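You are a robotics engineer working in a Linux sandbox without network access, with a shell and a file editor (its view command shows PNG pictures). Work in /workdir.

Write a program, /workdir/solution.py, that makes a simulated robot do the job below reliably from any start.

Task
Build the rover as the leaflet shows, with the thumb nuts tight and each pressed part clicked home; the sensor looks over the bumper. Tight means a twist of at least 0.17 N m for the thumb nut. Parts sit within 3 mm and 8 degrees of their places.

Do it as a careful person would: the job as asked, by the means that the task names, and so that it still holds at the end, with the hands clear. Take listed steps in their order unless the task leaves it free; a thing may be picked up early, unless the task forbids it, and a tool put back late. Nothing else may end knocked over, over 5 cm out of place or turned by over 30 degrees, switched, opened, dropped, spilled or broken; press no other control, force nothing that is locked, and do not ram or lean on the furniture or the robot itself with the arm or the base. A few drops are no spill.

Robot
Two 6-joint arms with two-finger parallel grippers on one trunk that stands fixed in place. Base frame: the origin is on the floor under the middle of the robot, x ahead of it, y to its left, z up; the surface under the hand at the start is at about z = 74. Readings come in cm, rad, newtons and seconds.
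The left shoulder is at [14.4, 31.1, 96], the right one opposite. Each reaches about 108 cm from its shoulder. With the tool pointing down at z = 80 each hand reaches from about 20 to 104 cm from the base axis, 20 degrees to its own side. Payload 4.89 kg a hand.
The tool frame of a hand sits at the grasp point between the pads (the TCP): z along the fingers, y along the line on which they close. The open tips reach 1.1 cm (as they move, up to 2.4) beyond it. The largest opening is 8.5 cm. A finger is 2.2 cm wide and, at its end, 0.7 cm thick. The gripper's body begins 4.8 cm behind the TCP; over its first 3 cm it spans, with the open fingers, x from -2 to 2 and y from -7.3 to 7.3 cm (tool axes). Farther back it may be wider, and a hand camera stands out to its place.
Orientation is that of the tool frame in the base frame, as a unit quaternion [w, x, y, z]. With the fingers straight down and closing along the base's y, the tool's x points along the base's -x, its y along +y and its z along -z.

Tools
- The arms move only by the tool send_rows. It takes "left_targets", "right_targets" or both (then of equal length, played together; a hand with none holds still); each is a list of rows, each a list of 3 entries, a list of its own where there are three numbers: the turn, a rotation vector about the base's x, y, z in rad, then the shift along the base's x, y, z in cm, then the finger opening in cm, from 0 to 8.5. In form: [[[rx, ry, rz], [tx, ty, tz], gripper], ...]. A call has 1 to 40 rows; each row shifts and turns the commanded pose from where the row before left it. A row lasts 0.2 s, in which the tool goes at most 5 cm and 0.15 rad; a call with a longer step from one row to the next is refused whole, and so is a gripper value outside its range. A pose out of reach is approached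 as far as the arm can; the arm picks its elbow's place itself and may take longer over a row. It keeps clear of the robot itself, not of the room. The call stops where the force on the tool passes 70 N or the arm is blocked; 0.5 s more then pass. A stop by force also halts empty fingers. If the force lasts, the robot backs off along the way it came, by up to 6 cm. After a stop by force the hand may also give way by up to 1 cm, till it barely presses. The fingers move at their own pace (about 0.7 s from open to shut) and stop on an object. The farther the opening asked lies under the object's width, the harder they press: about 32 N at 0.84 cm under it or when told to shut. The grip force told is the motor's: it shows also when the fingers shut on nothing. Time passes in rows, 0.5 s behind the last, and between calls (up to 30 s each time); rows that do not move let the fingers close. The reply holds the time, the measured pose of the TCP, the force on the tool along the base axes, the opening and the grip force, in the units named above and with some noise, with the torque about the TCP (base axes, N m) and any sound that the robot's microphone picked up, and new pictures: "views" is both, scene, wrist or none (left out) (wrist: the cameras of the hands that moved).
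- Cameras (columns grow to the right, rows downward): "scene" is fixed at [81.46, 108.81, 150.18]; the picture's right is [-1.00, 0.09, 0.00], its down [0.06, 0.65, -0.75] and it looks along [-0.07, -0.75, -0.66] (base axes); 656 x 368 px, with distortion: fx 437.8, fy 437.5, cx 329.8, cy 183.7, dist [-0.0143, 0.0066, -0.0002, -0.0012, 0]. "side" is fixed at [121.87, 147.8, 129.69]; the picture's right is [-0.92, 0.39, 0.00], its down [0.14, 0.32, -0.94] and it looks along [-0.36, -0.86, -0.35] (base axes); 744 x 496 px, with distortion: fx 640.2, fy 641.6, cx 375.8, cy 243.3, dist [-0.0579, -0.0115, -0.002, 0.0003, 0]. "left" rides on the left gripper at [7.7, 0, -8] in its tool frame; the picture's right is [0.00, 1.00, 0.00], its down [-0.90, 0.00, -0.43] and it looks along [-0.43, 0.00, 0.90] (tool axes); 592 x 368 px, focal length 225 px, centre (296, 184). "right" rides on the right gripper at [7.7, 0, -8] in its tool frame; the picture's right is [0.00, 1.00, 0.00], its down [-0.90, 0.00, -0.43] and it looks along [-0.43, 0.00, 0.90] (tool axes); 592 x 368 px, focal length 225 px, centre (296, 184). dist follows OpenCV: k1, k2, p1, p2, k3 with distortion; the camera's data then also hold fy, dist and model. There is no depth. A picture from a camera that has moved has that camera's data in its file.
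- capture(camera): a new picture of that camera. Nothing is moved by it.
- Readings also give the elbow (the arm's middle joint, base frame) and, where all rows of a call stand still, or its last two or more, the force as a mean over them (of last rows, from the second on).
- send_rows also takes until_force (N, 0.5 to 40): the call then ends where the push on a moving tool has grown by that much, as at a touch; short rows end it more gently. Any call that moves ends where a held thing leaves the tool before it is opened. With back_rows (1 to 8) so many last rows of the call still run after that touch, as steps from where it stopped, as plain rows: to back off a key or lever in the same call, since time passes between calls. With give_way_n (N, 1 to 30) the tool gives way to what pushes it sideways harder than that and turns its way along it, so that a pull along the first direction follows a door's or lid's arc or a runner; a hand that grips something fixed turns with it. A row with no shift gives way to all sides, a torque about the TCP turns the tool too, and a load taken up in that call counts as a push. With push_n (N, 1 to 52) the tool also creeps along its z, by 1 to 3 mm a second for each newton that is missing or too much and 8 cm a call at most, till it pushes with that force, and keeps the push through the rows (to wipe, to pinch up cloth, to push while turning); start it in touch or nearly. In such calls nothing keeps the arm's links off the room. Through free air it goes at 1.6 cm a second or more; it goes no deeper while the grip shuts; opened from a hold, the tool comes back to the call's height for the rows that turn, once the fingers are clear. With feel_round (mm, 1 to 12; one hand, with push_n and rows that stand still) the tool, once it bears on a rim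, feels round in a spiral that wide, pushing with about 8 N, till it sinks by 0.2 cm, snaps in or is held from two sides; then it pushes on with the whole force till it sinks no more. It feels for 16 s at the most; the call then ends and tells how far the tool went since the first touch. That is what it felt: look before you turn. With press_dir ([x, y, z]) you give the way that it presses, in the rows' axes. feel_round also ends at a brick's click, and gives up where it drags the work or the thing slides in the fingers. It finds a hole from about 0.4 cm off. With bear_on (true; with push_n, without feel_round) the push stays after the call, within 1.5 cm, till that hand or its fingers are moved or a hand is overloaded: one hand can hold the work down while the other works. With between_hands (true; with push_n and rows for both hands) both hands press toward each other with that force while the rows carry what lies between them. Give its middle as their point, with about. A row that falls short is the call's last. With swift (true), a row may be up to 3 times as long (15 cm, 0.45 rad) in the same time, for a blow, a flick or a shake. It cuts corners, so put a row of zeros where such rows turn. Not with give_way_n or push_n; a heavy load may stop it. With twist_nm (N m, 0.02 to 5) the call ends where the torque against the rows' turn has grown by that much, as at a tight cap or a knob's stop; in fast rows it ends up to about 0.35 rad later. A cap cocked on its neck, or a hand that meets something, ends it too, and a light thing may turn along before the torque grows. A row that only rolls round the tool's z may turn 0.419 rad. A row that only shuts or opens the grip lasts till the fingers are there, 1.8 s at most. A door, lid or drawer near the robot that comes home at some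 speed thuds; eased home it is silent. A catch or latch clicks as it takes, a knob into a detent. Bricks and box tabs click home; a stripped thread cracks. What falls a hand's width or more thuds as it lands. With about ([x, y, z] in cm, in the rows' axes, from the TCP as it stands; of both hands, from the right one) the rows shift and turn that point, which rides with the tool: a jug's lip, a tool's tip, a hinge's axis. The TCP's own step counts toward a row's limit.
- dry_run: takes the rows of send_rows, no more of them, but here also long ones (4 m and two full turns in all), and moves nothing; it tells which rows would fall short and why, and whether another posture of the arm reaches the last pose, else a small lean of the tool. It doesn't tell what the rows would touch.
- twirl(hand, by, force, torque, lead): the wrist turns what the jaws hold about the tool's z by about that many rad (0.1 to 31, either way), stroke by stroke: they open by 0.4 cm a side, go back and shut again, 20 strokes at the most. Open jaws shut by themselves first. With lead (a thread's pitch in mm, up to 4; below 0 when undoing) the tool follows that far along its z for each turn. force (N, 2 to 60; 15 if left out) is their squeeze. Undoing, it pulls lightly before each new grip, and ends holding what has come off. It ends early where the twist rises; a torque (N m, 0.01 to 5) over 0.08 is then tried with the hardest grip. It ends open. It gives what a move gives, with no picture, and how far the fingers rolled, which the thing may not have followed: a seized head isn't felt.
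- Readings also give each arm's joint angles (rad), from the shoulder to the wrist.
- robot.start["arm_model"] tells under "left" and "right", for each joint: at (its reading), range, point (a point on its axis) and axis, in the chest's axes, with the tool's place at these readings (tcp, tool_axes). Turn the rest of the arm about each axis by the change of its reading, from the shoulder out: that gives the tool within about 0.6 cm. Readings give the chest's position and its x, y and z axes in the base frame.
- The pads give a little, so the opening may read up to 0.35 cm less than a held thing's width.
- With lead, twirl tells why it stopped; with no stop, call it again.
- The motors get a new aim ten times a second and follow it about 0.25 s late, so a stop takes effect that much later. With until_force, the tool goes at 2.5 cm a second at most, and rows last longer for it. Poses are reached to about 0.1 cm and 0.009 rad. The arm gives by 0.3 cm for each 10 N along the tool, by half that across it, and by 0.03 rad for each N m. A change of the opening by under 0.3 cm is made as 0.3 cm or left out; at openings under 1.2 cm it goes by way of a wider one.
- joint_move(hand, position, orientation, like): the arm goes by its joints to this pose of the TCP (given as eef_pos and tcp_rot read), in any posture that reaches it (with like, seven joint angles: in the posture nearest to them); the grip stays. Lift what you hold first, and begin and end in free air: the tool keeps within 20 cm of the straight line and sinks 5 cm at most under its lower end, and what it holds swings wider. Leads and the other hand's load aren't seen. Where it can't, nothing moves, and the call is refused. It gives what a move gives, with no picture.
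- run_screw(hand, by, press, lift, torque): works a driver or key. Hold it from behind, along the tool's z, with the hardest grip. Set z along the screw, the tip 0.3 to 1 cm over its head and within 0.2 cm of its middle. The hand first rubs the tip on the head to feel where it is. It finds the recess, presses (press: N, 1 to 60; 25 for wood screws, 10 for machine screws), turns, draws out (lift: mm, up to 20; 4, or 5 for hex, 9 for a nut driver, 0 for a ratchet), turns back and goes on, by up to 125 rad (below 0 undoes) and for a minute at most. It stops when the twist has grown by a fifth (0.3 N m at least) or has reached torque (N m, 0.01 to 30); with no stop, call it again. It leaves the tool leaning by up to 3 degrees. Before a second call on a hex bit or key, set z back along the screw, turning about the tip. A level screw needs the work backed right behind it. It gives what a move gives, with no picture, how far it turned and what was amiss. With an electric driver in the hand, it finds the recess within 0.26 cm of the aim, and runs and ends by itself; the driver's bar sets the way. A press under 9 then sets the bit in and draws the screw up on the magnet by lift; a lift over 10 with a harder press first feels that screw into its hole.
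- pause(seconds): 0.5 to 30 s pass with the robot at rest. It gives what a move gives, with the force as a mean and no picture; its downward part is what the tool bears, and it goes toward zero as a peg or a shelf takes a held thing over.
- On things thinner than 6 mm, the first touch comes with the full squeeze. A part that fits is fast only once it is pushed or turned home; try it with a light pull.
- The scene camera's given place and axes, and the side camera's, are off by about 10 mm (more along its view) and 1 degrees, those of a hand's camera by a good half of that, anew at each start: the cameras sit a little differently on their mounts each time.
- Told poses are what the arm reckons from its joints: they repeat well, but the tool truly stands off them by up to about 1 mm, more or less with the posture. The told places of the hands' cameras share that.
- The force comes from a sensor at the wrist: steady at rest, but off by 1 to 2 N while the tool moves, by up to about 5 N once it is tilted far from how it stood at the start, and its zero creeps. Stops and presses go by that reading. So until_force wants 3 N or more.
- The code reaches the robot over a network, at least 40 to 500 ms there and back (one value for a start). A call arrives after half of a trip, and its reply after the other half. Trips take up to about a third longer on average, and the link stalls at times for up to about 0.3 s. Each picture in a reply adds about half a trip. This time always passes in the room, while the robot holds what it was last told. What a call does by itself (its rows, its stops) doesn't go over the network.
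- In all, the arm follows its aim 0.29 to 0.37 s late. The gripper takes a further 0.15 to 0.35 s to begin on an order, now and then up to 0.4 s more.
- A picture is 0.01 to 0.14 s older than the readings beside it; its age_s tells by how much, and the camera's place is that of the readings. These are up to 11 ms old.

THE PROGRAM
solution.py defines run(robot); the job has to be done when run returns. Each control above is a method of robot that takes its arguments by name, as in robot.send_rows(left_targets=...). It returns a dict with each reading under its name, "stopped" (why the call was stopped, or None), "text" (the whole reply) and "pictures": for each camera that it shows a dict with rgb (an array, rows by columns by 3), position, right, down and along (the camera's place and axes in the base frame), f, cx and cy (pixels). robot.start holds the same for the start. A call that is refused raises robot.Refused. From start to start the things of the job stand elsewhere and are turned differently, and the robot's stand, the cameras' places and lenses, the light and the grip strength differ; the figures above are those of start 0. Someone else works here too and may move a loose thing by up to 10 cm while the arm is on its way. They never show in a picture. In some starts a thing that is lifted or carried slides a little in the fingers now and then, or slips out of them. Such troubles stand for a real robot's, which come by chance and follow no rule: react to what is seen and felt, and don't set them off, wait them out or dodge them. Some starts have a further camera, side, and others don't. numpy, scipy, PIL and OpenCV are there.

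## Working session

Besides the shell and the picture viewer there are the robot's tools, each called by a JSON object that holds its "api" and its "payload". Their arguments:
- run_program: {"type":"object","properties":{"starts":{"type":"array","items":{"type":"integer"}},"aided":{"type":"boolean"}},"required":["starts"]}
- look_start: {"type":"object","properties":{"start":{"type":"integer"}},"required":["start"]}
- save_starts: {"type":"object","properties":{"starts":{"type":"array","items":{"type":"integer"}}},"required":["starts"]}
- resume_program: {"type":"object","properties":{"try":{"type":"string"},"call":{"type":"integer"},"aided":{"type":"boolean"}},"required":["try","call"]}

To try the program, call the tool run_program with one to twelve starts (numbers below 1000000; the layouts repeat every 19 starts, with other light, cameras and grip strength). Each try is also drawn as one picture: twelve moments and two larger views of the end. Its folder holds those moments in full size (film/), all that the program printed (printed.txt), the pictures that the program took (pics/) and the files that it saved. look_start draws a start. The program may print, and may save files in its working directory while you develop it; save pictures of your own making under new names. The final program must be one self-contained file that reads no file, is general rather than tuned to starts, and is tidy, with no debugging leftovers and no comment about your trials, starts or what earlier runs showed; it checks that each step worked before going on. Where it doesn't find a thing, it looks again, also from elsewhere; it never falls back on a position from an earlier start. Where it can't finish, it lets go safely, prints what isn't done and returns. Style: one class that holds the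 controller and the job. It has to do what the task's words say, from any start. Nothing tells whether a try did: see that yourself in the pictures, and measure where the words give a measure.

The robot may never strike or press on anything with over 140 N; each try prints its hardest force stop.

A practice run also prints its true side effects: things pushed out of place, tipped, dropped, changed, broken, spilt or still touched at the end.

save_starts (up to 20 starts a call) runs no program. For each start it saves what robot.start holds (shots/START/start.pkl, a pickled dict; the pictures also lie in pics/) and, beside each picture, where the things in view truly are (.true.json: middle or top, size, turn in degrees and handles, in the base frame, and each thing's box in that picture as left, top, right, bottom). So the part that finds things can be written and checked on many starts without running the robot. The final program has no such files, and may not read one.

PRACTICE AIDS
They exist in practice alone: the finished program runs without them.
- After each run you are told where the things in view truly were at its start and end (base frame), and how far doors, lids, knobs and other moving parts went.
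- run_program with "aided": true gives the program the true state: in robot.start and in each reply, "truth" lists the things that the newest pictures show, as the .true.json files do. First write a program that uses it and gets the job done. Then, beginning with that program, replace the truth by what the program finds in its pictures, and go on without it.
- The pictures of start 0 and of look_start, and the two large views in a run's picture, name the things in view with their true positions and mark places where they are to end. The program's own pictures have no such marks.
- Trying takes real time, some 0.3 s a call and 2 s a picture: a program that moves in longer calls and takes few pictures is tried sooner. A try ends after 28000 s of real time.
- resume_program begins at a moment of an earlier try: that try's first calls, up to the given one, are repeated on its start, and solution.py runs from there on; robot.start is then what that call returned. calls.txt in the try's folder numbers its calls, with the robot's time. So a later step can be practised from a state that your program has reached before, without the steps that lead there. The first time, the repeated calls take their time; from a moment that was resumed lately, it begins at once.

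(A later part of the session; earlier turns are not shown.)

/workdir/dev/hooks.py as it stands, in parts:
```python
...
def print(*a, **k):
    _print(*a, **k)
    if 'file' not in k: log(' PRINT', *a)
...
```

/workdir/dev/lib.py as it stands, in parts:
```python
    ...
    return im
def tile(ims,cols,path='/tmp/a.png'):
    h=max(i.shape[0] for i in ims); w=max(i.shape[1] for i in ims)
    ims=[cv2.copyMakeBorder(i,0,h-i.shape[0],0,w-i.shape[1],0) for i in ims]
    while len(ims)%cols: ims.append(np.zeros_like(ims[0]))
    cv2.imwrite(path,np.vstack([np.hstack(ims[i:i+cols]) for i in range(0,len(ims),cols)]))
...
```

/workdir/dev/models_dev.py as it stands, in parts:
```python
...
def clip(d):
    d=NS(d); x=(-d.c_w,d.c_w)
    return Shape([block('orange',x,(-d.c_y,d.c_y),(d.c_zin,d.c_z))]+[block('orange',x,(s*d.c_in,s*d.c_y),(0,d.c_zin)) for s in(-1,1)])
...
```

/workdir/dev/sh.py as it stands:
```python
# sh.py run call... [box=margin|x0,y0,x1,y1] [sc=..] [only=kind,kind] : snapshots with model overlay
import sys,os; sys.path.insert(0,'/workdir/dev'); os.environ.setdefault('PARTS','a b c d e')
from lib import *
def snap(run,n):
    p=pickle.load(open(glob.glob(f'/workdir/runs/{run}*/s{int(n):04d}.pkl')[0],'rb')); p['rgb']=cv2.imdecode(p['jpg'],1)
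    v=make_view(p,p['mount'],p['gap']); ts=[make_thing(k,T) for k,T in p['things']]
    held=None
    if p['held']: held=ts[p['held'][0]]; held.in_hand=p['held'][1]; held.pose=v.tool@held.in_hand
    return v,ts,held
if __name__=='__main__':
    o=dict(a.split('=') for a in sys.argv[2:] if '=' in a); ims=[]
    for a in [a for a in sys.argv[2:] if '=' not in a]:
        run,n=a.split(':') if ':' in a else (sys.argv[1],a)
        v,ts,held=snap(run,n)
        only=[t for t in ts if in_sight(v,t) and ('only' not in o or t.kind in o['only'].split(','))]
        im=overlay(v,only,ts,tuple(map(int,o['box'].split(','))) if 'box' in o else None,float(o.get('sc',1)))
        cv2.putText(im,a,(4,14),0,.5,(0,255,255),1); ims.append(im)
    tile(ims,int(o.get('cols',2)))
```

{"api": "run_program", "payload": {"starts": [200,201,202,203,204,205,206,207,208,209,210,211]}}

```text
start 200: the program ran to its end; ended at 1263 s after 479 calls; force stops 0; side effects: none; picture: runs/030_start200/film.png
truly, at the start (base frame, cm): rover chassis middle [80.9, 32.3, 77.4], turned -148.0 degrees; gear motor middle [91.9, 40.2, 75.2], turned 64.0 degrees; gear motor middle [103.9, 37.1, 75.2], turned 81.0 degrees; rover battery middle [102.5, 59.7, 75.1], turned -117.0 degrees; spacer middle [63.9, 36.6, 75.8], turned -148.0 degrees; spacer middle [60.6, 33.4, 75.8], turned -129.0 degrees; spacer middle [59.2, 25.8, 75.8], turned -127.0 degrees; rover deck middle [69.1, 18.7, 76.3], turned -132.0 degrees; motor clip middle [92.2, 51.3, 75.5], turned -122.0 degrees; rover wheel middle [112.7, 51.4, 77.6], turned -65.0 degrees; motor clip middle [85.7, 50.4, 75.5], turned -147.0 degrees; rover wheel middle [107.5, 49.3, 77.6], turned -65.0 degrees; bumper middle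 [93.9, 61.1, 75.1], turned -133.0 degrees; thumb nut middle [53.0, 19.4, 74.6], turned -129.0 degrees; thumb nut middle [48.4, 12.3, 74.6], turned -132.0 degrees; thumb nut middle [46.8, 17.9, 74.6], turned -153.0 degrees
truly, at the end (base frame, cm): rover chassis middle [80.5, 32.5, 77.4], turned -148.0 degrees; gear motor middle [83.8, 34.9, 76.8], turned 32.0 degrees; gear motor middle [76.9, 30.6, 76.8], turned 35.0 degrees; rover battery middle [82.9, 28.8, 76.5], turned 32.0 degrees; spacer middle [84.6, 25.9, 77.2], turned 146.0 degrees; spacer middle [81.9, 39.2, 77.2], turned 172.0 degrees; spacer middle [74.0, 34.3, 77.2], turned 172.0 degrees; rover deck middle [81.1, 31.4, 79.8], turned -149.0 degrees; motor clip middle [76.5, 30.4, 77.0], turned -149.0 degrees; rover wheel middle [86.4, 36.5, 76.8], turned -58.0 degrees; motor clip middle [84.1, 35.2, 77.0], turned -148.0 degrees; rover wheel middle [74.3, 29.0, 76.8], turned -58.0 degrees; bumper middle [76.4, 39.2, 76.6], turned -148.0 degrees; thumb nut middle [84.6, 25.8, 80.0], turned -141.0 degrees; thumb nut middle [74.0, 34.3, 80.0], turned -131.0 degrees; thumb nut middle [81.8, 39.1, 80.0], turned -147.0 degrees
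The rover is built.

start 201: the program ran to its end; ended at 1316 s after 503 calls; force stops 0; side effects: none; picture: runs/030_start201/film.png
truly, at the start (base frame, cm): rover chassis middle [85.5, 29.2, 77.4], turned -141.0 degrees; gear motor middle [93.6, 42.5, 75.2], turned 70.0 degrees; gear motor middle [102.6, 34.0, 75.2], turned 38.0 degrees; rover battery middle [98.6, 56.9, 75.1], turned -146.0 degrees; spacer middle [63.3, 33.9, 75.8], turned -151.0 degrees; spacer middle [57.1, 28.1, 75.8], turned -116.0 degrees; spacer middle [53.7, 26.4, 75.8], turned -141.0 degrees; rover deck middle [68.8, 20.2, 76.3], turned -112.0 degrees; motor clip middle [84.5, 50.4, 75.5], turned -146.0 degrees; rover wheel middle [112.5, 54.4, 77.6], turned -62.0 degrees; motor clip middle [81.6, 44.8, 75.5], turned -156.0 degrees; rover wheel middle [107.5, 52.0, 77.6], turned -62.0 degrees; bumper middle [91.8, 57.6, 75.1], turned -134.0 degrees; thumb nut middle [49.8, 21.1, 74.6], turned -130.0 degrees; thumb nut middle [46.2, 17.6, 74.6], turned -133.0 degrees; thumb nut middle [43.8, 9.3, 74.6], turned -131.0 degrees
truly, at the end (base frame, cm): rover chassis middle [84.7, 28.9, 77.4], turned -143.0 degrees; gear motor middle [87.7, 31.6, 76.8], turned 34.0 degrees; gear motor middle [81.2, 26.7, 76.8], turned 40.0 degrees; rover battery middle [87.3, 25.3, 76.5], turned -143.0 degrees; spacer middle [89.4, 22.7, 77.2], turned 149.0 degrees; spacer middle [78.0, 30.0, 77.2], turned -165.0 degrees; spacer middle [85.3, 35.6, 77.2], turned 136.0 degrees; rover deck middle [85.5, 27.8, 79.8], turned -143.0 degrees; motor clip middle [80.9, 26.4, 77.0], turned -143.0 degrees; rover wheel middle [90.2, 33.4, 76.8], turned -53.0 degrees; motor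 clip middle [88.0, 31.9, 77.0], turned -143.0 degrees; rover wheel middle [78.8, 24.8, 76.8], turned -53.0 degrees; bumper middle [79.9, 35.1, 76.6], turned -143.0 degrees; thumb nut middle [78.0, 30.0, 80.0], turned -159.0 degrees; thumb nut middle [85.3, 35.6, 80.0], turned -151.0 degrees; thumb nut middle [89.4, 22.6, 80.0], turned -139.0 degrees
Setback: the motor slipped out of the fingers.
The rover is built.

start 202: the program ran to its end; ended at 1175 s after 464 calls; force stops 0; side effects: none; picture: runs/030_start202/film.png
truly, at the start (base frame, cm): rover chassis middle [79.8, 31.9, 77.4], turned -118.0 degrees; gear motor middle [97.1, 45.1, 75.2], turned 62.0 degrees; gear motor middle [103.8, 40.3, 75.2], turned 77.0 degrees; rover battery middle [100.9, 58.5, 75.1], turned -144.0 degrees; spacer middle [69.1, 27.2, 75.8], turned -136.0 degrees; spacer middle [64.4, 29.4, 75.8], turned -125.0 degrees; spacer middle [57.5, 23.7, 75.8], turned -173.0 degrees; rover deck middle [66.7, 16.3, 76.3], turned -133.0 degrees; motor clip middle [95.6, 37.6, 75.5], turned -142.0 degrees; rover wheel middle [111.5, 53.1, 77.6], turned -71.0 degrees; motor clip middle [89.4, 42.3, 75.5], turned -115.0 degrees; rover wheel middle [106.1, 51.6, 77.6], turned -71.0 degrees; bumper middle [84.2, 52.1, 75.1], turned -108.0 degrees; thumb nut middle [50.9, 20.6, 74.6], turned -142.0 degrees; thumb nut middle [45.3, 16.0, 74.6], turned -144.0 degrees; thumb nut middle [47.5, 11.4, 74.6], turned -136.0 degrees
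truly, at the end (base frame, cm): rover chassis middle [79.7, 31.4, 77.4], turned -119.0 degrees; gear motor middle [81.4, 35.1, 76.8], turned 61.0 degrees; gear motor middle [77.5, 28.1, 76.8], turned 65.0 degrees; rover battery middle [83.6, 29.4, 76.5], turned -119.0 degrees; spacer middle [86.6, 27.7, 77.2], turned 137.0 degrees; spacer middle [73.2, 29.7, 77.2], turned -151.0 degrees; spacer middle [77.6, 37.8, 77.2], turned 158.0 degrees; rover deck middle [80.9, 30.7, 79.8], turned -119.0 degrees; motor clip middle [77.3, 27.6, 77.0], turned -119.0 degrees; rover wheel middle [82.9, 37.8, 76.8], turned -28.0 degrees; motor clip middle [81.6, 35.5, 77.0], turned -118.0 degrees; rover wheel middle [76.0, 25.4, 76.8], turned -29.0 degrees; bumper middle [72.8, 35.2, 76.6], turned -118.0 degrees; thumb nut middle [73.2, 29.8, 80.0], turned -150.0 degrees; thumb nut middle [77.6, 37.8, 80.0], turned -152.0 degrees; thumb nut middle [86.6, 27.7, 80.0], turned -136.0 degrees
The rover is built.

start 203: the program ran to its end; ended at 1329 s after 457 calls; force stops 0; side effects: none; picture: runs/030_start203/film.png
truly, at the start (base frame, cm): rover chassis middle [83.0, 27.7, 77.4], turned -117.0 degrees; gear motor middle [101.1, 30.7, 75.2], turned 25.0 degrees; gear motor middle [94.6, 40.4, 75.2], turned 65.0 degrees; rover battery middle [101.0, 54.7, 75.1], turned -142.0 degrees; spacer middle [68.8, 33.1, 75.8], turned -112.0 degrees; spacer middle [60.7, 32.7, 75.8], turned -114.0 degrees; spacer middle [55.3, 24.9, 75.8], turned -134.0 degrees; rover deck middle [66.4, 17.5, 76.3], turned -151.0 degrees; motor clip middle [81.8, 51.1, 75.5], turned -165.0 degrees; rover wheel middle [111.1, 53.1, 77.6], turned -37.0 degrees; motor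 clip middle [82.2, 44.6, 75.5], turned -139.0 degrees; rover wheel middle [107.4, 48.8, 77.6], turned -37.0 degrees; bumper middle [91.3, 62.4, 75.1], turned -140.0 degrees; thumb nut middle [50.3, 19.3, 74.6], turned -122.0 degrees; thumb nut middle [45.6, 17.3, 74.6], turned -140.0 degrees; thumb nut middle [42.1, 4.3, 74.6], turned -154.0 degrees
truly, at the end (base frame, cm): rover chassis middle [82.8, 27.1, 77.4], turned -117.0 degrees; gear motor middle [80.6, 23.8, 76.8], turned -117.0 degrees; gear motor middle [84.4, 30.8, 76.8], turned -118.0 degrees; rover battery middle [86.6, 25.1, 76.5], turned 62.0 degrees; spacer middle [89.7, 23.5, 77.2], turned -147.0 degrees; spacer middle [76.2, 25.3, 77.2], turned -148.0 degrees; spacer middle [80.5, 33.5, 77.2], turned -150.0 degrees; rover deck middle [84.0, 26.5, 79.8], turned -118.0 degrees; motor clip middle [80.4, 23.3, 77.0], turned -117.0 degrees; rover wheel middle [85.8, 33.6, 76.8], turned -27.0 degrees; motor clip middle [84.6, 31.3, 77.0], turned -117.0 degrees; rover wheel middle [79.2, 21.0, 76.8], turned 152.0 degrees; bumper middle [75.8, 30.7, 76.6], turned -117.0 degrees; thumb nut middle [76.3, 25.3, 80.0], turned -143.0 degrees; thumb nut middle [80.5, 33.5, 80.0], turned -143.0 degrees; thumb nut middle [89.8, 23.5, 80.0], turned -146.0 degrees
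The rover is built.

start 204: the program ran to its end; ended at 1336 s after 497 calls; force stops 0; side effects: none; picture: runs/030_start204/film.png
truly, at the start (base frame, cm): rover chassis middle [85.9, 30.1, 77.4], turned -120.0 degrees; gear motor middle [96.9, 46.3, 75.2], turned 57.0 degrees; gear motor middle [102.2, 35.7, 75.2], turned 19.0 degrees; rover battery middle [102.2, 58.5, 75.1], turned -137.0 degrees; spacer middle [65.3, 34.9, 75.8], turned -122.0 degrees; spacer middle [60.0, 26.9, 75.8], turned -156.0 degrees; spacer middle [55.9, 28.7, 75.8], turned -144.0 degrees; rover deck middle [67.6, 17.3, 76.3], turned -107.0 degrees; motor clip middle [95.0, 38.1, 75.5], turned -157.0 degrees; rover wheel middle [111.7, 56.2, 77.6], turned -35.0 degrees; motor clip middle [91.2, 42.9, 75.5], turned -130.0 degrees; rover wheel middle [108.2, 51.8, 77.6], turned -35.0 degrees; bumper middle [90.5, 60.9, 75.1], turned -137.0 degrees; thumb nut middle [52.2, 20.0, 74.6], turned -157.0 degrees; thumb nut middle [47.1, 17.0, 74.6], turned -142.0 degrees; thumb nut middle [43.7, 8.8, 74.6], turned -132.0 degrees
truly, at the end (base frame, cm): rover chassis middle [85.9, 30.1, 77.4], turned -122.0 degrees; gear motor middle [87.8, 33.7, 76.8], turned 58.0 degrees; gear motor middle [83.5, 26.9, 76.8], turned 58.0 degrees; rover battery middle [89.7, 27.9, 76.5], turned 58.0 degrees; spacer middle [92.5, 26.0, 77.2], turned -164.0 degrees; spacer middle [79.3, 28.9, 77.2], turned -162.0 degrees; spacer middle [84.2, 36.7, 77.2], turned 164.0 degrees; rover deck middle [87.1, 29.4, 79.8], turned -122.0 degrees; motor clip middle [83.3, 26.5, 77.0], turned -122.0 degrees; rover wheel middle [89.5, 36.4, 76.8], turned -32.0 degrees; motor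 clip middle [88.0, 34.2, 77.0], turned -122.0 degrees; rover wheel middle [81.9, 24.3, 76.8], turned 148.0 degrees; bumper middle [79.3, 34.3, 76.6], turned -122.0 degrees; thumb nut middle [92.6, 26.0, 80.0], turned -176.0 degrees; thumb nut middle [84.2, 36.7, 80.0], turned -152.0 degrees; thumb nut middle [79.3, 28.9, 80.0], turned -134.0 degrees
Setback: the battery slipped out of the fingers.
The rover is built.

start 205: the program ran to its end; ended at 1297 s after 481 calls; force stops 0; side effects: none; picture: runs/030_start205/film.png
truly, at the start (base frame, cm): rover chassis middle [82.7, 27.9, 77.4], turned -118.0 degrees; gear motor middle [90.4, 39.7, 75.2], turned 47.0 degrees; gear motor middle [101.6, 23.8, 75.2], turned 69.0 degrees; rover battery middle [101.1, 58.4, 75.1], turned -138.0 degrees; spacer middle [64.3, 35.3, 75.8], turned -138.0 degrees; spacer middle [55.7, 28.2, 75.8], turned -117.0 degrees; spacer middle [60.5, 32.3, 75.8], turned -151.0 degrees; rover deck middle [66.2, 15.7, 76.3], turned -131.0 degrees; motor clip middle [93.1, 48.3, 75.5], turned -134.0 degrees; rover wheel middle [108.7, 54.0, 77.6], turned -51.0 degrees; motor clip middle [98.7, 45.2, 75.5], turned -137.0 degrees; rover wheel middle [104.1, 50.7, 77.6], turned -51.0 degrees; bumper middle [84.7, 53.3, 75.1], turned -121.0 degrees; thumb nut middle [52.0, 16.8, 74.6], turned -136.0 degrees; thumb nut middle [46.1, 17.7, 74.6], turned -119.0 degrees; thumb nut middle [40.0, 7.9, 74.6], turned -167.0 degrees
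truly, at the end (base frame, cm): rover chassis middle [82.3, 28.2, 77.4], turned -119.0 degrees; gear motor middle [84.0, 32.0, 76.8], turned 58.0 degrees; gear motor middle [80.1, 24.9, 76.8], turned 62.0 degrees; rover battery middle [86.1, 26.2, 76.5], turned 61.0 degrees; spacer middle [89.2, 24.5, 77.2], turned -167.0 degrees; spacer middle [80.2, 34.6, 77.2], turned -146.0 degrees; spacer middle [75.8, 26.6, 77.2], turned 173.0 degrees; rover deck middle [83.5, 27.6, 79.8], turned -118.0 degrees; motor clip middle [84.2, 32.4, 77.0], turned -119.0 degrees; rover wheel middle [85.5, 34.7, 76.8], turned 151.0 degrees; motor clip middle [79.9, 24.5, 77.0], turned -119.0 degrees; rover wheel middle [78.6, 22.1, 76.8], turned -28.0 degrees; bumper middle [75.4, 32.0, 76.6], turned -119.0 degrees; thumb nut middle [89.2, 24.5, 80.0], turned -126.0 degrees; thumb nut middle [80.2, 34.6, 80.0], turned -125.0 degrees; thumb nut middle [75.8, 26.6, 80.0], turned -159.0 degrees
The rover is built.

start 206: the program ran to its end; ended at 1417 s after 507 calls; force stops 0; side effects: none; picture: runs/030_start206/film.png
truly, at the start (base frame, cm): rover chassis middle [85.6, 29.7, 77.4], turned -121.0 degrees; gear motor middle [96.6, 42.9, 75.2], turned 57.0 degrees; gear motor middle [102.0, 35.5, 75.2], turned 48.0 degrees; rover battery middle [100.3, 59.8, 75.1], turned -99.0 degrees; spacer middle [65.0, 28.3, 75.8], turned -126.0 degrees; spacer middle [66.2, 36.2, 75.8], turned -148.0 degrees; spacer middle [55.7, 27.3, 75.8], turned -159.0 degrees; rover deck middle [70.7, 17.8, 76.3], turned -131.0 degrees; motor clip middle [95.4, 49.8, 75.5], turned -132.0 degrees; rover wheel middle [111.2, 56.1, 77.6], turned -19.0 degrees; motor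 clip middle [88.1, 43.3, 75.5], turned -158.0 degrees; rover wheel middle [109.0, 50.9, 77.6], turned -19.0 degrees; bumper middle [88.5, 55.6, 75.1], turned -136.0 degrees; thumb nut middle [50.1, 20.1, 74.6], turned -150.0 degrees; thumb nut middle [46.0, 15.2, 74.6], turned -118.0 degrees; thumb nut middle [42.7, 9.8, 74.6], turned -142.0 degrees
truly, at the end (base frame, cm): rover chassis middle [86.1, 30.3, 77.4], turned -129.0 degrees; gear motor middle [88.4, 33.7, 76.8], turned 48.0 degrees; gear motor middle [83.4, 27.5, 76.8], turned 55.0 degrees; rover battery middle [89.5, 27.6, 76.5], turned -129.0 degrees; spacer middle [92.2, 25.5, 77.2], turned -152.0 degrees; spacer middle [79.4, 29.9, 77.2], turned 166.0 degrees; spacer middle [85.2, 37.0, 77.2], turned 163.0 degrees; rover deck middle [87.1, 29.5, 79.8], turned -129.0 degrees; motor clip middle [83.0, 27.1, 77.0], turned -129.0 degrees; rover wheel middle [90.3, 36.1, 76.8], turned -39.0 degrees; motor clip middle [88.7, 34.1, 77.0], turned -129.0 degrees; rover wheel middle [81.4, 25.1, 76.8], turned 141.0 degrees; bumper middle [80.0, 35.3, 76.6], turned -129.0 degrees; thumb nut middle [92.2, 25.4, 80.0], turned -168.0 degrees; thumb nut middle [85.2, 37.0, 80.0], turned -113.0 degrees; thumb nut middle [79.4, 29.9, 80.0], turned -136.0 degrees
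Setback: the sensor slipped out of the fingers.
The rover is built.

start 207: the program ran to its end; ended at 1528 s after 643 calls; force stops 0; side effects: none; picture: runs/030_start207/film.png
truly, at the start (base frame, cm): rover chassis middle [86.6, 28.3, 77.4], turned -168.0 degrees; gear motor middle [98.7, 45.3, 75.2], turned 41.0 degrees; gear motor middle [102.3, 40.6, 75.2], turned 20.0 degrees; rover battery middle [97.7, 56.3, 75.1], turned -152.0 degrees; spacer middle [69.0, 32.4, 75.8], turned -139.0 degrees; spacer middle [63.0, 31.6, 75.8], turned -105.0 degrees; spacer middle [54.2, 24.1, 75.8], turned -135.0 degrees; rover deck middle [69.1, 19.8, 76.3], turned -137.0 degrees; motor clip middle [91.9, 53.0, 75.5], turned -136.0 degrees; rover wheel middle [112.9, 54.5, 77.6], turned -66.0 degrees; motor clip middle [81.1, 45.1, 75.5], turned -125.0 degrees; rover wheel middle [107.7, 52.5, 77.6], turned -66.0 degrees; bumper middle [84.5, 54.2, 75.1], turned -150.0 degrees; thumb nut middle [50.5, 19.8, 74.6], turned -152.0 degrees; thumb nut middle [45.3, 16.1, 74.6], turned -137.0 degrees; thumb nut middle [41.7, 6.1, 74.6], turned -154.0 degrees
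truly, at the end (base frame, cm): rover chassis middle [86.9, 28.3, 77.4], turned -169.0 degrees; gear motor middle [90.8, 29.4, 76.8], turned 7.0 degrees; gear motor middle [82.9, 27.9, 76.8], turned 101.0 degrees; rover battery middle [87.8, 24.0, 76.5], turned 11.0 degrees; spacer middle [88.4, 20.6, 77.2], turned 109.0 degrees; spacer middle [81.5, 32.4, 77.2], turned 176.0 degrees; spacer middle [90.5, 34.0, 77.2], turned 116.0 degrees; rover deck middle [87.2, 27.0, 79.8], turned -170.0 degrees; motor clip middle [82.4, 27.9, 77.0], turned -169.0 degrees; rover wheel middle [93.9, 30.0, 76.8], turned -79.0 degrees; motor clip middle [91.2, 29.5, 77.0], turned -170.0 degrees; rover wheel middle [79.8, 27.4, 76.8], turned -79.0 degrees; bumper middle [85.5, 36.1, 76.6], turned -170.0 degrees; thumb nut middle [81.5, 32.4, 80.0], turned -116.0 degrees; thumb nut middle [90.5, 34.1, 80.0], turned -142.0 degrees; thumb nut middle [88.3, 20.6, 80.0], turned -151.0 degrees
Setback: the motor slipped out of the fingers.
Setback: the nut slipped out of the fingers.
Setback: the controller slipped out of the fingers.
The rover is built.

start 208: the program ran to its end; ended at 1431 s after 529 calls; force stops 0; side effects: none; picture: runs/030_start208/film.png
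truly, at the start (base frame, cm): rover chassis middle [81.9, 25.9, 77.4], turned -123.0 degrees; gear motor middle [94.6, 42.3, 75.2], turned 45.0 degrees; gear motor middle [101.8, 40.2, 75.2], turned 62.0 degrees; rover battery middle [98.9, 58.6, 75.1], turned -132.0 degrees; spacer middle [62.7, 34.9, 75.8], turned -109.0 degrees; spacer middle [60.7, 29.5, 75.8], turned -99.0 degrees; spacer middle [52.1, 24.5, 75.8], turned -147.0 degrees; rover deck middle [68.7, 17.8, 76.3], turned -135.0 degrees; motor clip middle [86.6, 40.2, 75.5], turned -150.0 degrees; rover wheel middle [107.6, 54.4, 77.6], turned -44.0 degrees; motor clip middle [92.6, 33.3, 75.5], turned -160.0 degrees; rover wheel middle [103.5, 50.6, 77.6], turned -44.0 degrees; bumper middle [94.1, 61.4, 75.1], turned -144.0 degrees; thumb nut middle [58.8, 14.9, 74.6], turned -158.0 degrees; thumb nut middle [50.9, 20.1, 74.6], turned -141.0 degrees; thumb nut middle [44.4, 14.2, 74.6], turned -157.0 degrees
truly, at the end (base frame, cm): rover chassis middle [81.3, 25.8, 77.4], turned -125.0 degrees; gear motor middle [83.4, 29.3, 76.8], turned 52.0 degrees; gear motor middle [78.7, 22.8, 76.8], turned 59.0 degrees; rover battery middle [84.9, 23.4, 76.5], turned -125.0 degrees; spacer middle [87.7, 21.4, 77.2], turned -151.0 degrees; spacer middle [74.6, 25.0, 77.2], turned -137.0 degrees; spacer middle [79.8, 32.4, 77.2], turned 180.0 degrees; rover deck middle [82.4, 25.0, 79.8], turned -125.0 degrees; motor clip middle [83.6, 29.7, 77.0], turned -125.0 degrees; rover wheel middle [85.1, 31.9, 76.8], turned -35.0 degrees; motor clip middle [78.4, 22.4, 77.0], turned -125.0 degrees; rover wheel middle [76.9, 20.2, 76.8], turned -35.0 degrees; bumper middle [74.8, 30.3, 76.6], turned -125.0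 degrees; thumb nut middle [87.7, 21.4, 80.0], turned 146.0 degrees; thumb nut middle [74.6, 24.9, 80.0], turned -163.0 degrees; thumb nut middle [79.9, 32.5, 80.0], turned -161.0 degrees
The rover is built.

start 209: the program ran to its end; ended at 1198 s after 470 calls; force stops 0; side effects: none; picture: runs/030_start209/film.png
truly, at the start (base frame, cm): rover chassis middle [82.7, 34.1, 77.4], turned -110.0 degrees; gear motor middle [94.0, 44.2, 75.2], turned 45.0 degrees; gear motor middle [100.0, 42.1, 75.2], turned 25.0 degrees; rover battery middle [105.6, 60.3, 75.1], turned -142.0 degrees; spacer middle [70.2, 27.2, 75.8], turned -119.0 degrees; spacer middle [63.1, 30.2, 75.8], turned -102.0 degrees; spacer middle [65.8, 19.4, 75.8], turned -105.0 degrees; rover deck middle [73.5, 9.7, 76.3], turned -152.0 degrees; motor clip middle [93.7, 54.7, 75.5], turned -135.0 degrees; rover wheel middle [112.0, 52.5, 77.6], turned -57.0 degrees; motor clip middle [88.6, 49.9, 75.5], turned -134.0 degrees; rover wheel middle [107.2, 49.8, 77.6], turned -57.0 degrees; bumper middle [84.8, 55.6, 75.1], turned -143.0 degrees; thumb nut middle [50.5, 19.6, 74.6], turned -167.0 degrees; thumb nut middle [52.9, 10.6, 74.6], turned -155.0 degrees; thumb nut middle [44.8, 14.6, 74.6], turned -106.0 degrees
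truly, at the end (base frame, cm): rover chassis middle [83.0, 34.3, 77.4], turned -110.0 degrees; gear motor middle [84.2, 38.2, 76.8], turned 69.0 degrees; gear motor middle [81.3, 30.7, 76.8], turned 73.0 degrees; rover battery middle [87.1, 32.8, 76.5], turned 69.0 degrees; spacer middle [90.4, 31.6, 77.2], turned -140.0 degrees; spacer middle [80.0, 40.4, 77.2], turned -120.0 degrees; spacer middle [76.8, 31.8, 77.2], turned -121.0 degrees; rover deck middle [84.4, 33.8, 79.8], turned -110.0 degrees; motor clip middle [81.1, 30.2, 77.0], turned -111.0 degrees; rover wheel middle [85.2, 41.1, 76.8], turned -20.0 degrees; motor clip middle [84.3, 38.7, 77.0], turned -110.0 degrees; rover wheel middle [80.3, 27.8, 76.8], turned -20.0 degrees; bumper middle [75.7, 37.0, 76.6], turned -110.0 degrees; thumb nut middle [76.8, 31.7, 80.0], turned 171.0 degrees; thumb nut middle [90.4, 31.6, 80.0], turned -148.0 degrees; thumb nut middle [80.0, 40.3, 80.0], turned -107.0 degrees
The rover is built.

start 210: the program ran to its end; ended at 1317 s after 477 calls; force stops 0; side effects: none; picture: runs/030_start210/film.png
truly, at the start (base frame, cm): rover chassis middle [83.5, 30.6, 77.4], turned -142.0 degrees; gear motor middle [99.6, 31.8, 75.2], turned 65.0 degrees; gear motor middle [94.9, 40.3, 75.2], turned 62.0 degrees; rover battery middle [104.1, 60.0, 75.1], turned -164.0 degrees; spacer middle [66.9, 27.5, 75.8], turned -97.0 degrees; spacer middle [60.0, 24.6, 75.8], turned -165.0 degrees; spacer middle [58.0, 30.4, 75.8], turned -137.0 degrees; rover deck middle [71.6, 14.5, 76.3], turned -142.0 degrees; motor clip middle [92.9, 48.4, 75.5], turned -131.0 degrees; rover wheel middle [111.6, 51.8, 77.6], turned -49.0 degrees; motor clip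 middle [84.5, 48.3, 75.5], turned -109.0 degrees; rover wheel middle [107.2, 48.3, 77.6], turned -49.0 degrees; bumper middle [92.8, 59.8, 75.1], turned -116.0 degrees; thumb nut middle [57.4, 17.1, 74.6], turned -144.0 degrees; thumb nut middle [49.3, 14.4, 74.6], turned -144.0 degrees; thumb nut middle [43.2, 2.4, 74.6], turned -153.0 degrees
truly, at the end (base frame, cm): rover chassis middle [83.8, 30.9, 77.4], turned -143.0 degrees; gear motor middle [80.4, 28.8, 76.8], turned -140.0 degrees; gear motor middle [86.9, 33.5, 76.8], turned -147.0 degrees; rover battery middle [86.4, 27.4, 76.5], turned 36.0 degrees; spacer middle [88.5, 24.6, 77.2], turned -144.0 degrees; spacer middle [77.2, 32.1, 77.2], turned 148.0 degrees; spacer middle [84.6, 37.6, 77.2], turned 164.0 degrees; rover deck middle [84.6, 29.8, 79.8], turned -144.0 degrees; motor clip middle [80.0, 28.5, 77.0], turned -143.0 degrees; rover wheel middle [89.4, 35.3, 76.8], turned -53.0 degrees; motor clip middle [87.2, 33.8, 77.0], turned -143.0 degrees; rover wheel middle [77.9, 26.9, 76.8], turned -53.0 degrees; bumper middle [79.1, 37.2, 76.6], turned -143.0 degrees; thumb nut middle [88.5, 24.5, 80.0], turned -170.0 degrees; thumb nut middle [84.6, 37.6, 80.0], turned -144.0 degrees; thumb nut middle [77.2, 32.1, 80.0], turned -145.0 degrees
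The rover is built.

start 211: the program ran to its end; ended at 1270 s after 497 calls; force stops 0; side effects: none; picture: runs/030_start211/film.png
truly, at the start (base frame, cm): rover chassis middle [85.0, 31.7, 77.4], turned -155.0 degrees; gear motor middle [95.2, 41.5, 75.2], turned 41.0 degrees; gear motor middle [107.5, 32.4, 75.2], turned 35.0 degrees; rover battery middle [99.5, 59.4, 75.1], turned -142.0 degrees; spacer middle [69.3, 37.7, 75.8], turned -135.0 degrees; spacer middle [66.9, 27.3, 75.8], turned -134.0 degrees; spacer middle [62.8, 31.8, 75.8], turned -118.0 degrees; rover deck middle [74.5, 14.5, 76.3], turned -105.0 degrees; motor clip middle [95.3, 51.2, 75.5], turned -111.0 degrees; rover wheel middle [111.1, 55.1, 77.6], turned -28.0 degrees; motor clip middle [77.0, 44.4, 75.5], turned -132.0 degrees; rover wheel middle [108.2, 50.3, 77.6], turned -28.0 degrees; bumper middle [81.0, 52.2, 75.1], turned -131.0 degrees; thumb nut middle [58.6, 19.2, 74.6], turned -146.0 degrees; thumb nut middle [46.8, 16.3, 74.6], turned -131.0 degrees; thumb nut middle [46.3, 10.6, 74.6], turned -147.0 degrees
truly, at the end (base frame, cm): rover chassis middle [84.9, 32.0, 77.4], turned -156.0 degrees; gear motor middle [88.5, 33.9, 76.8], turned 24.0 degrees; gear motor middle [81.1, 30.8, 76.8], turned 24.0 degrees; rover battery middle [86.6, 28.1, 76.5], turned 24.0 degrees; spacer middle [88.1, 24.9, 77.2], turned 158.0 degrees; spacer middle [78.7, 34.7, 77.2], turned 162.0 degrees; spacer middle [87.1, 38.4, 77.2], turned 170.0 degrees; rover deck middle [85.4, 30.8, 79.8], turned -156.0 degrees; motor clip middle [80.7, 30.5, 77.0], turned -156.0 degrees; rover wheel middle [91.3, 35.2, 76.8], turned -66.0 degrees; motor clip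 middle [88.9, 34.2, 77.0], turned -156.0 degrees; rover wheel middle [78.3, 29.5, 76.8], turned 113.0 degrees; bumper middle [81.7, 39.2, 76.6], turned -156.0 degrees; thumb nut middle [88.1, 24.9, 80.0], turned -168.0 degrees; thumb nut middle [87.1, 38.4, 80.0], turned -134.0 degrees; thumb nut middle [78.7, 34.7, 80.0], turned -152.0 degrees
The rover is built.
```

```bash
cd /workdir && ls runs/030_start207/film | head -30 && cat dev/crop.py && python3 - <<'E'
from PIL import Image
print(Image.open('/workdir/runs/030_start207/film.png').size)
E
```

```text
00_0s.png
01_56s.png
02_91s.png
03_131s.png
04_200s.png
05_280s.png
06_440s.png
07_605s.png
08_865s.png
09_1104s.png
10_1363s.png
11_1528s.png
# crop.py run:call:x,y,z ... [r=cm] : raw crops about points
import sys,os; sys.path.insert(0,'/workdir/dev'); os.environ['PARTS']='a b c d'
from lib import *
from sh import snap
o=dict(a.split('=') for a in sys.argv[1:] if '=' in a); ims=[]
for a in [a for a in sys.argv[1:] if '=' not in a]:
    run,n,p=a.split(':'); p=np.array(eval(p),float); v,ts,held=snap(run,n)
    h=int(min(float(o.get('r',7))*v.focal/np.linalg.norm(v.pose[:3,3]-p),183)); c=np.clip(project(v,p),h,v.size-h).astype(int)
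    im=overlay(v,[],[],(c[0]-h,c[1]-h,c[0]+h,c[1]+h),int(o.get('sc',300))); cv2.putText(im,f'{run[-5:]}:{n}',(4,14),0,.5,(0,255,255),1); ims.append(im)
tile(ims,int(o.get('cols',4)))
(1280, 1000)
```

View /workdir/runs/030_start207/film.png

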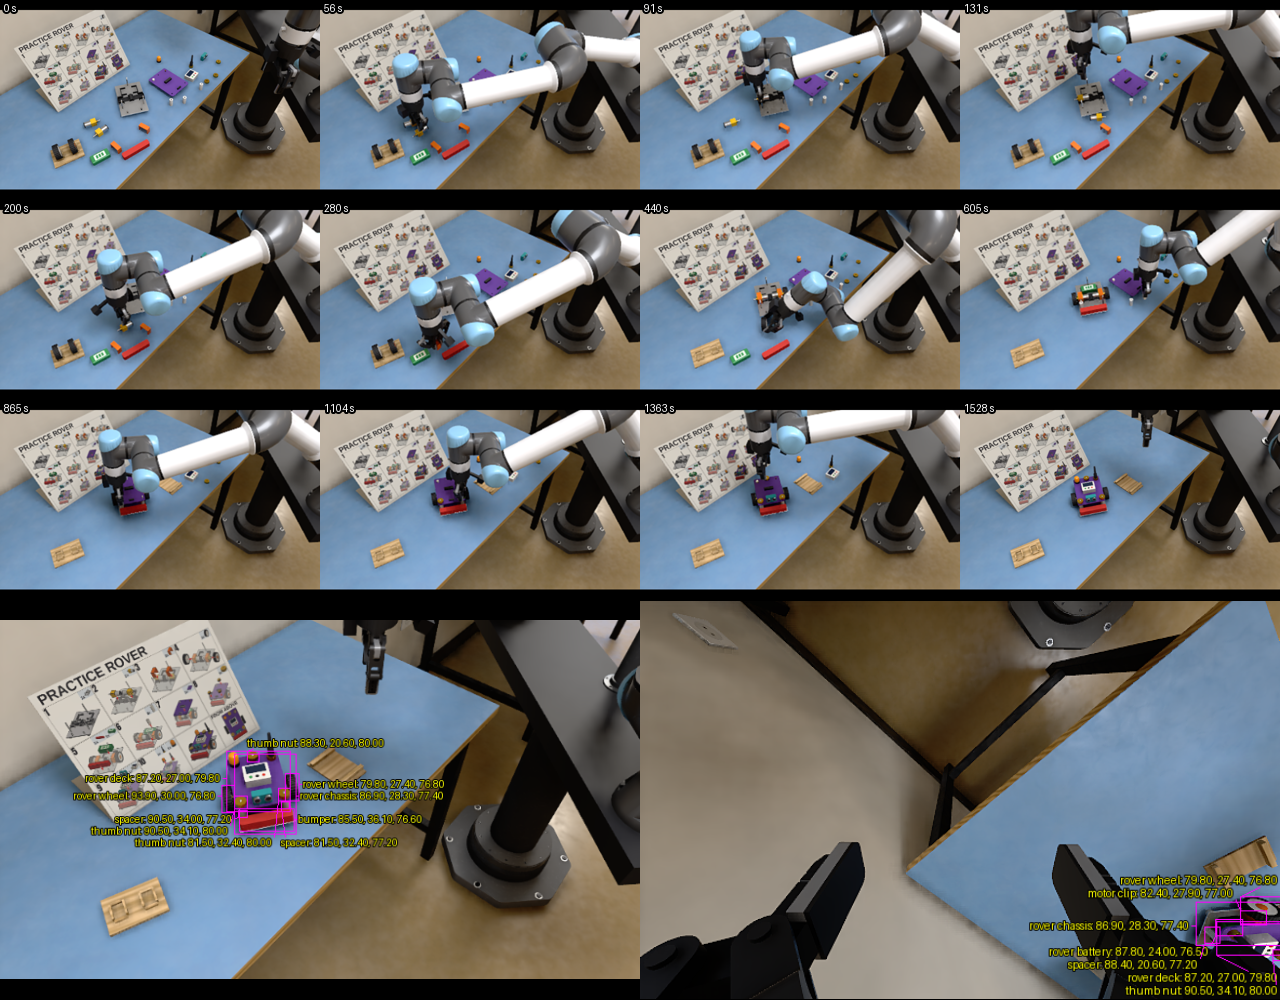

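```bash
cd /workdir && ls runs/030_start207/pics | tail -5; cat > dev/ends.py <<'E'
# ends.py RUN : last hand picture and the last scene frame of each start, cropped about the rover
import sys,glob,cv2,numpy as np
ims=[]
for d in sorted(glob.glob(f'/workdir/runs/{sys.argv[1]}_start*')):
    last=cv2.imread(sorted(glob.glob(d+'/film/*.png'))[-1])
    hand=cv2.imread(sorted(glob.glob(d+'/pics/*left*.png'),key=lambda f:int(f.split('/')[-1].split('_')[0]))[-1])
    out=[]
    for im,h in ((last,48),(hand,170)):
        hsv=cv2.cvtColor(im,cv2.COLOR_BGR2HSV); m=np.uint8((hsv[...,0]>122)&(hsv[...,0]<146)&(hsv[...,1]>80)&(hsv[...,2]>40))
        n,l,st,c=cv2.connectedComponentsWithStats(cv2.morphologyEx(m,cv2.MORPH_CLOSE,np.ones((5,5),np.uint8)))
        k=1+st[1:,4].argmax() if n>1 else 0
        x,y=np.clip(c[k],h,np.array(im.shape[1::-1])-h).astype(int)
        out.append(cv2.resize(im[y-h:y+h,x-h:x+h],(260,260),interpolation=cv2.INTER_CUBIC))
    im=np.hstack(out); cv2.putText(im,d.split('_')[-1],(4,14),0,.5,(0,255,255),1); ims.append(im)
while len(ims)%3: ims.append(ims[0]*0)
cv2.imwrite('/tmp/a.png',np.vstack([np.hstack(ims[i:i+3]) for i in range(0,len(ims),3)]))
E
python3 dev/ends.py 030
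```

```text
675_left.png
682_left.json
682_left.png
696_left.json
696_left.png
```

View /tmp/a.png

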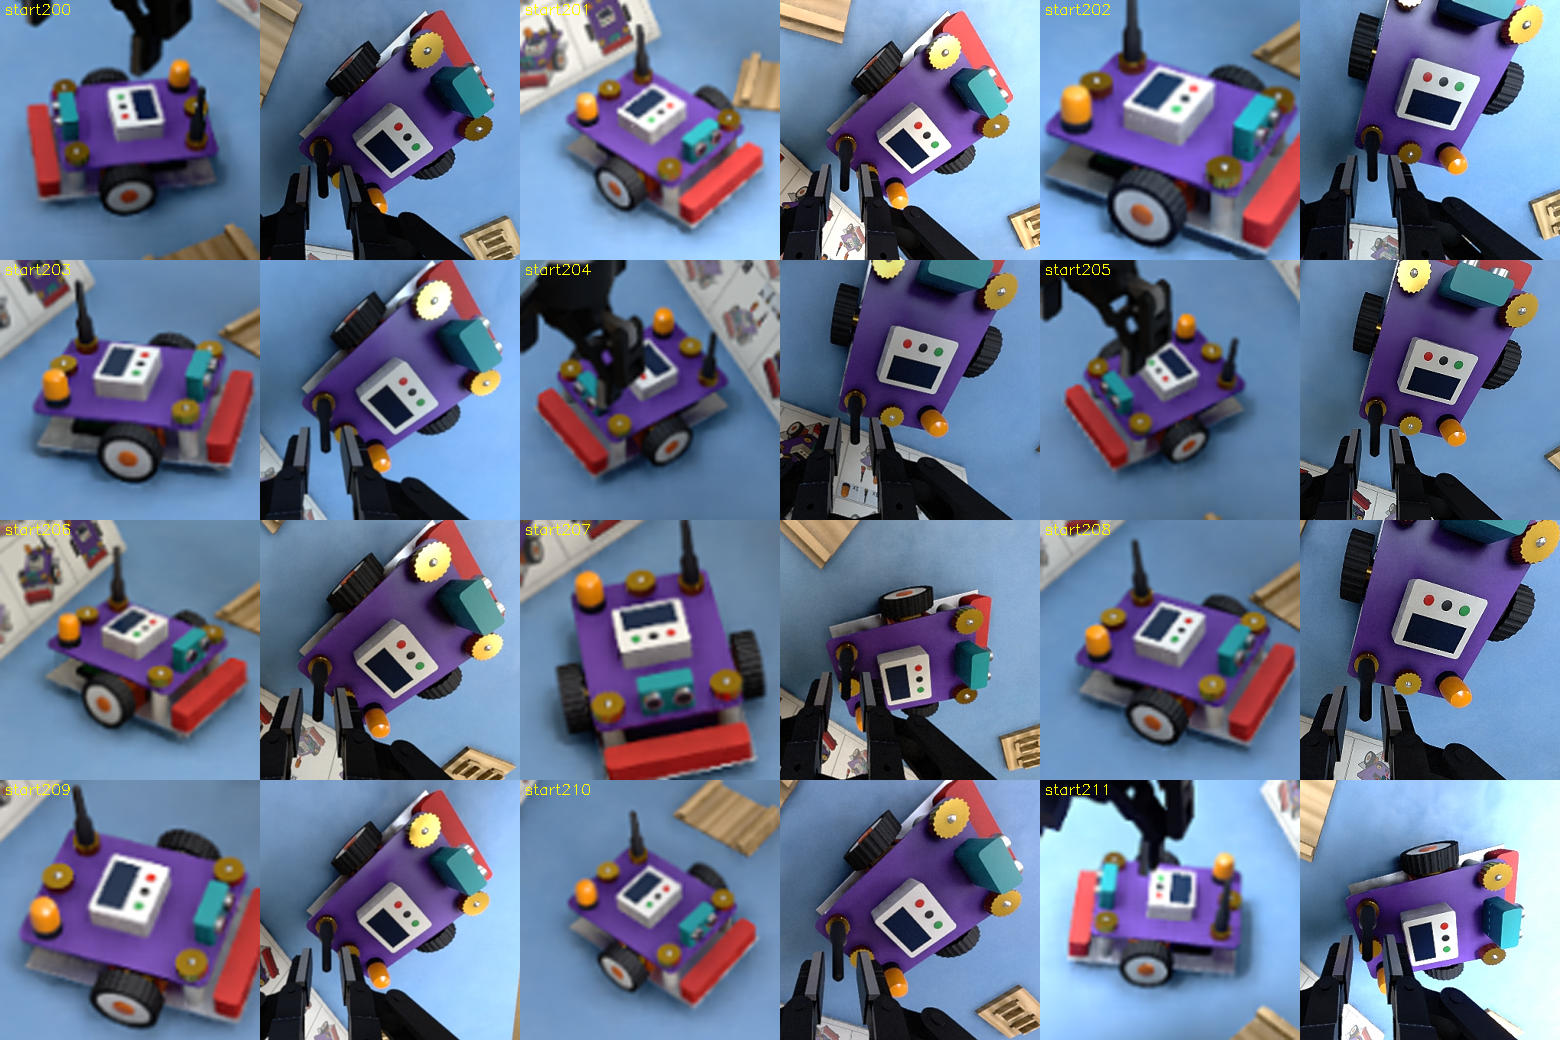

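```bash
cd /workdir && for d in runs/030_start*; do echo "$d snaps $(grep -c "snap" $d/log.txt) $(grep TIGHTEN $d/log.txt | sed -E 's/ TIGHTEN (True|False) \[.* ([-0-9.]+) *\] grip(.*)/\1:\2\/\3/' | tr '\n' ' ') tips $(grep -c FINGERTIPS $d/log.txt) heard: $(grep -o "'heard': '[^']*'" $d/log.txt | cut -d: -f2 | sort | uniq -c | tr -s ' \n' ' ')"; done; for s in 201:00 204:07 206:15 207:01 207:12 207:16; do echo "--- $s"; dev/ev 030_start${s%:*} ${s#*:} 12; done
```

```text
runs/030_start200 snaps 9 True:0.25/0.1 True:0.28/0.1 True:0.29/0.1  tips 0 heard:  9 'snap' 
runs/030_start201 snaps 9 True:0.25/0.1 True:0.07/0.0 True:0.23/0.0  tips 0 heard:  9 'snap' 
runs/030_start202 snaps 9 True:0.26/0.1 True:0.26/0.0 True:0.08/0.0  tips 0 heard:  9 'snap' 
runs/030_start203 snaps 9 True:0.25/0.1 True:0.26/0.0 True:0.28/0.1  tips 0 heard:  9 'snap' 
runs/030_start204 snaps 9 True:0.25/0.0 True:0.25/0.0 True:0.27/0.0  tips 0 heard:  9 'snap' 
runs/030_start205 snaps 9 True:0.24/0.1 True:0.29/0.0 True:0.26/0.0  tips 0 heard:  9 'snap' 
runs/030_start206 snaps 9 True:0.23/0.2 True:0.24/0.0 True:0.26/0.1  tips 0 heard:  9 'snap' 
runs/030_start207 snaps 9 True:0.25/0.1 True:0.27/0.1 True:0.29/0.0  tips 0 heard:  9 'snap' 
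runs/030_start208 snaps 9 True:0.29/0.0 True:0.24/0.1 True:0.25/0.1  tips 0 heard:  9 'snap' 
runs/030_start209 snaps 9 True:0.25/0.1 True:0.11/0.0 True:0.25/0.1  tips 0 heard:  9 'snap' 
runs/030_start210 snaps 9 True:0.24/0.0 True:0.27/0.1 True:0.25/0.1  tips 0 heard:  9 'snap' 
runs/030_start211 snaps 9 True:0.24/0.1 True:0.26/0.1 True:0.26/0.0  tips 0 heard:  9 'snap' 
--- 201:00
 == 00_motor after call 18
 pick motor at [93.5 42.6 74.] up1.0 w2.4 lean0
0.9 -0.0 #35 SITS motor True sup0.6 d [0.0 0.0 -0.0] r[-0.7 0.7 -0.3] fast False
#35 == 01_motor after call 35
#35 pick motor at [102.5 33.9 74.] up1.0 w2.4 lean20
#42 the motor slipped out of the fingers.
#66 FOUND motor [94.3 39.6 75.2] up[-0. 0. 1.] like0.7 
#66 pick motor at [94.3 39.6 74.] up1.0 w2.4 lean0
0.0 #82 SITS motor True sup0.6 d [0.0 -0.0 -0.0] r[-0. 1.2 -0.3] fast False
#82 == 02_clip after call 82
#82 pick clip at [81.6 44.8 74.] up1.0 w4.2 lean0
0.0 #102 SITS clip True sup0.6 d [0.0 0. -0.1] r[-0. -0.1 -0.2] fast True
--- 204:07
 == 07_battery after call 208
 pick battery at [102.1 58.6 74.] up1.0 w3.4 lean15
#217 the battery slipped out of the fingers.
#241 FOUND battery [92.2 49.8 75.1] up[0. -0. 1.] like0.8 
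#241 pick battery at [92.2 49.8 74.] up1.0 w7.0 lean0
-0.0 #257 SITS battery True sup0.6 d [-0.0 -0.0 -0.0] r[-0.3 -0.6 -0.8] fast False
#257 == 08_spacer after call 257
#257 pick spacer at [55.7 28.8 74.] up1.0 w1.6 lean0
-0.0 #271 SITS spacer True sup0.5 d [-0.0 -0.0 0.0] r[0.2 -0.1 0.] fast False
#271 == 09_spacer after call 271
#271 pick spacer at [59.8 26.9 74.] up1.0 w1.6 lean0
-0.0 #287 SITS spacer True sup0.5 d [0. -0.0 0.0] r[0.1 -0.3 -0.] fast False
--- 206:15
 == 15_sensor after call 396
 pick sensor at [51.7 -1.7 74.] up1.0 w4.2 lean0
#398 the sensor slipped out of the fingers.
#426 FOUND sensor [62.0 10.4 75.4] up[-0. 0. 1.] like0.6 
#426 pick sensor at [62.2 10.2 74.] up1.0 w4.2 lean0
0.6 0.0 #446 SITS sensor True sup0.5 d [-0.0 -0.0 0.0] r[0.2 0.2 -0.2] fast True
#446 == 16_controller after call 446
#446 pick controller at [56.5 12.8 74.] up1.0 w4.8 lean0
0.1 #464 SITS controller True sup0.8 d [0.0 -0.0 0.0] r[0.1 -0.5 0.1] fast True
#464 == 17_beacon after call 464
#464 pick beacon at [52.6 8.0 74.] up1.0 w2.2 lean0
0.7 0.1 #485 SITS beacon True sup0.6 d [0.0 -0.0 0.0] r[0.2 0. -0.] fast True
--- 207:01
 == 01_motor after call 49
 pick motor at [102.3 40.5 74.] up1.0 w2.4 lean10
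#60 SETDOWN motor [88.9 43.4 75.2] lost False lean 11
#60 pick motor at [88.9 43.4 74.] up1.0 w2.4 lean0
#66 the motor slipped out of the fingers.
#93 FOUND motor [83.6 39.2 75.2] up[-0. 0. 1.] like0.6 
#93 pick motor at [83.5 39.2 74.] up1.0 w6.7 lean0
#104 SETDOWN motor [89.0 43.5 75.2] lost False lean 0
#104 pick motor at [89.0 43.5 74.] up1.0 w2.4 lean0
1.1 1.0 -0.0 #130 SITS motor True sup0.6 d [0.1 0.0 0.0] r[0.2 0.8 -0.7] fast False
#130 == 02_clip after call 130
#130 pick clip at [81.1 45.1 74.] up1.0 w4.2 lean0
--- 207:12
 == 12_nut after call 399
 pick nut at [45.4 16.0 74.] up1.0 w2.5 lean0
-0.0 #414 SITS nut True sup0.5 d [-0.1 0.0 0.2] r[0.4 0.5 -0.] fast False
#429 SITS nut True sup0.4 d [0.0 -0.0 0.0] r[0.2 0.2 -0.] fast True
#429 == 13_nut after call 429
#429 pick nut at [50.6 19.8 74.] up1.0 w2.5 lean0
#431 the nut slipped out of the fingers.
#459 FOUND nut [61.8 24.6 74.6] up[-0. -0. 1.] like0.8 
#459 pick nut at [61.8 24.6 74.] up1.0 w2.5 lean0
-0.0 #473 SITS nut True sup0.5 d [-0.0 -0.0 0.3] r[0.1 0.6 0.] fast False
#490 SITS nut True sup0.5 d [0.0 -0.0 0.0] r[0.3 0.2 -0.] fast True
#490 == 14_nut after call 490
--- 207:16
 == 16_controller after call 544
 pick controller at [57.4 15.6 74.] up1.0 w4.8 lean0
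#546 the controller slipped out of the fingers.
#573 FOUND controller [56.6 14.5 75.0] up[0. -0. 1.] like0.9 
#573 pick controller at [56.6 14.5 74.] up1.0 w4.8 lean0
1.0 0.1 #596 SITS controller True sup0.7 d [0.1 0.0 0.0] r[-0. -0.3 -0.] fast True
#596 == 17_beacon after call 596
#596 pick beacon at [72.5 2.8 74.] up1.0 w2.2 lean0
0.7 0.1 #616 SITS beacon True sup0.6 d [0.1 -0.0 0.1] r[0.2 -0. -0.] fast True
#616 == 18_antenna after call 616
#616 pick antenna at [56.3 8.1 74.] up1.0 w1.4 lean0
0.9 0.9 0.1 #639 SITS antenna True sup0.4 d [0.0 -0.0 0.0] r[-0. 0.2 0.] fast True
```

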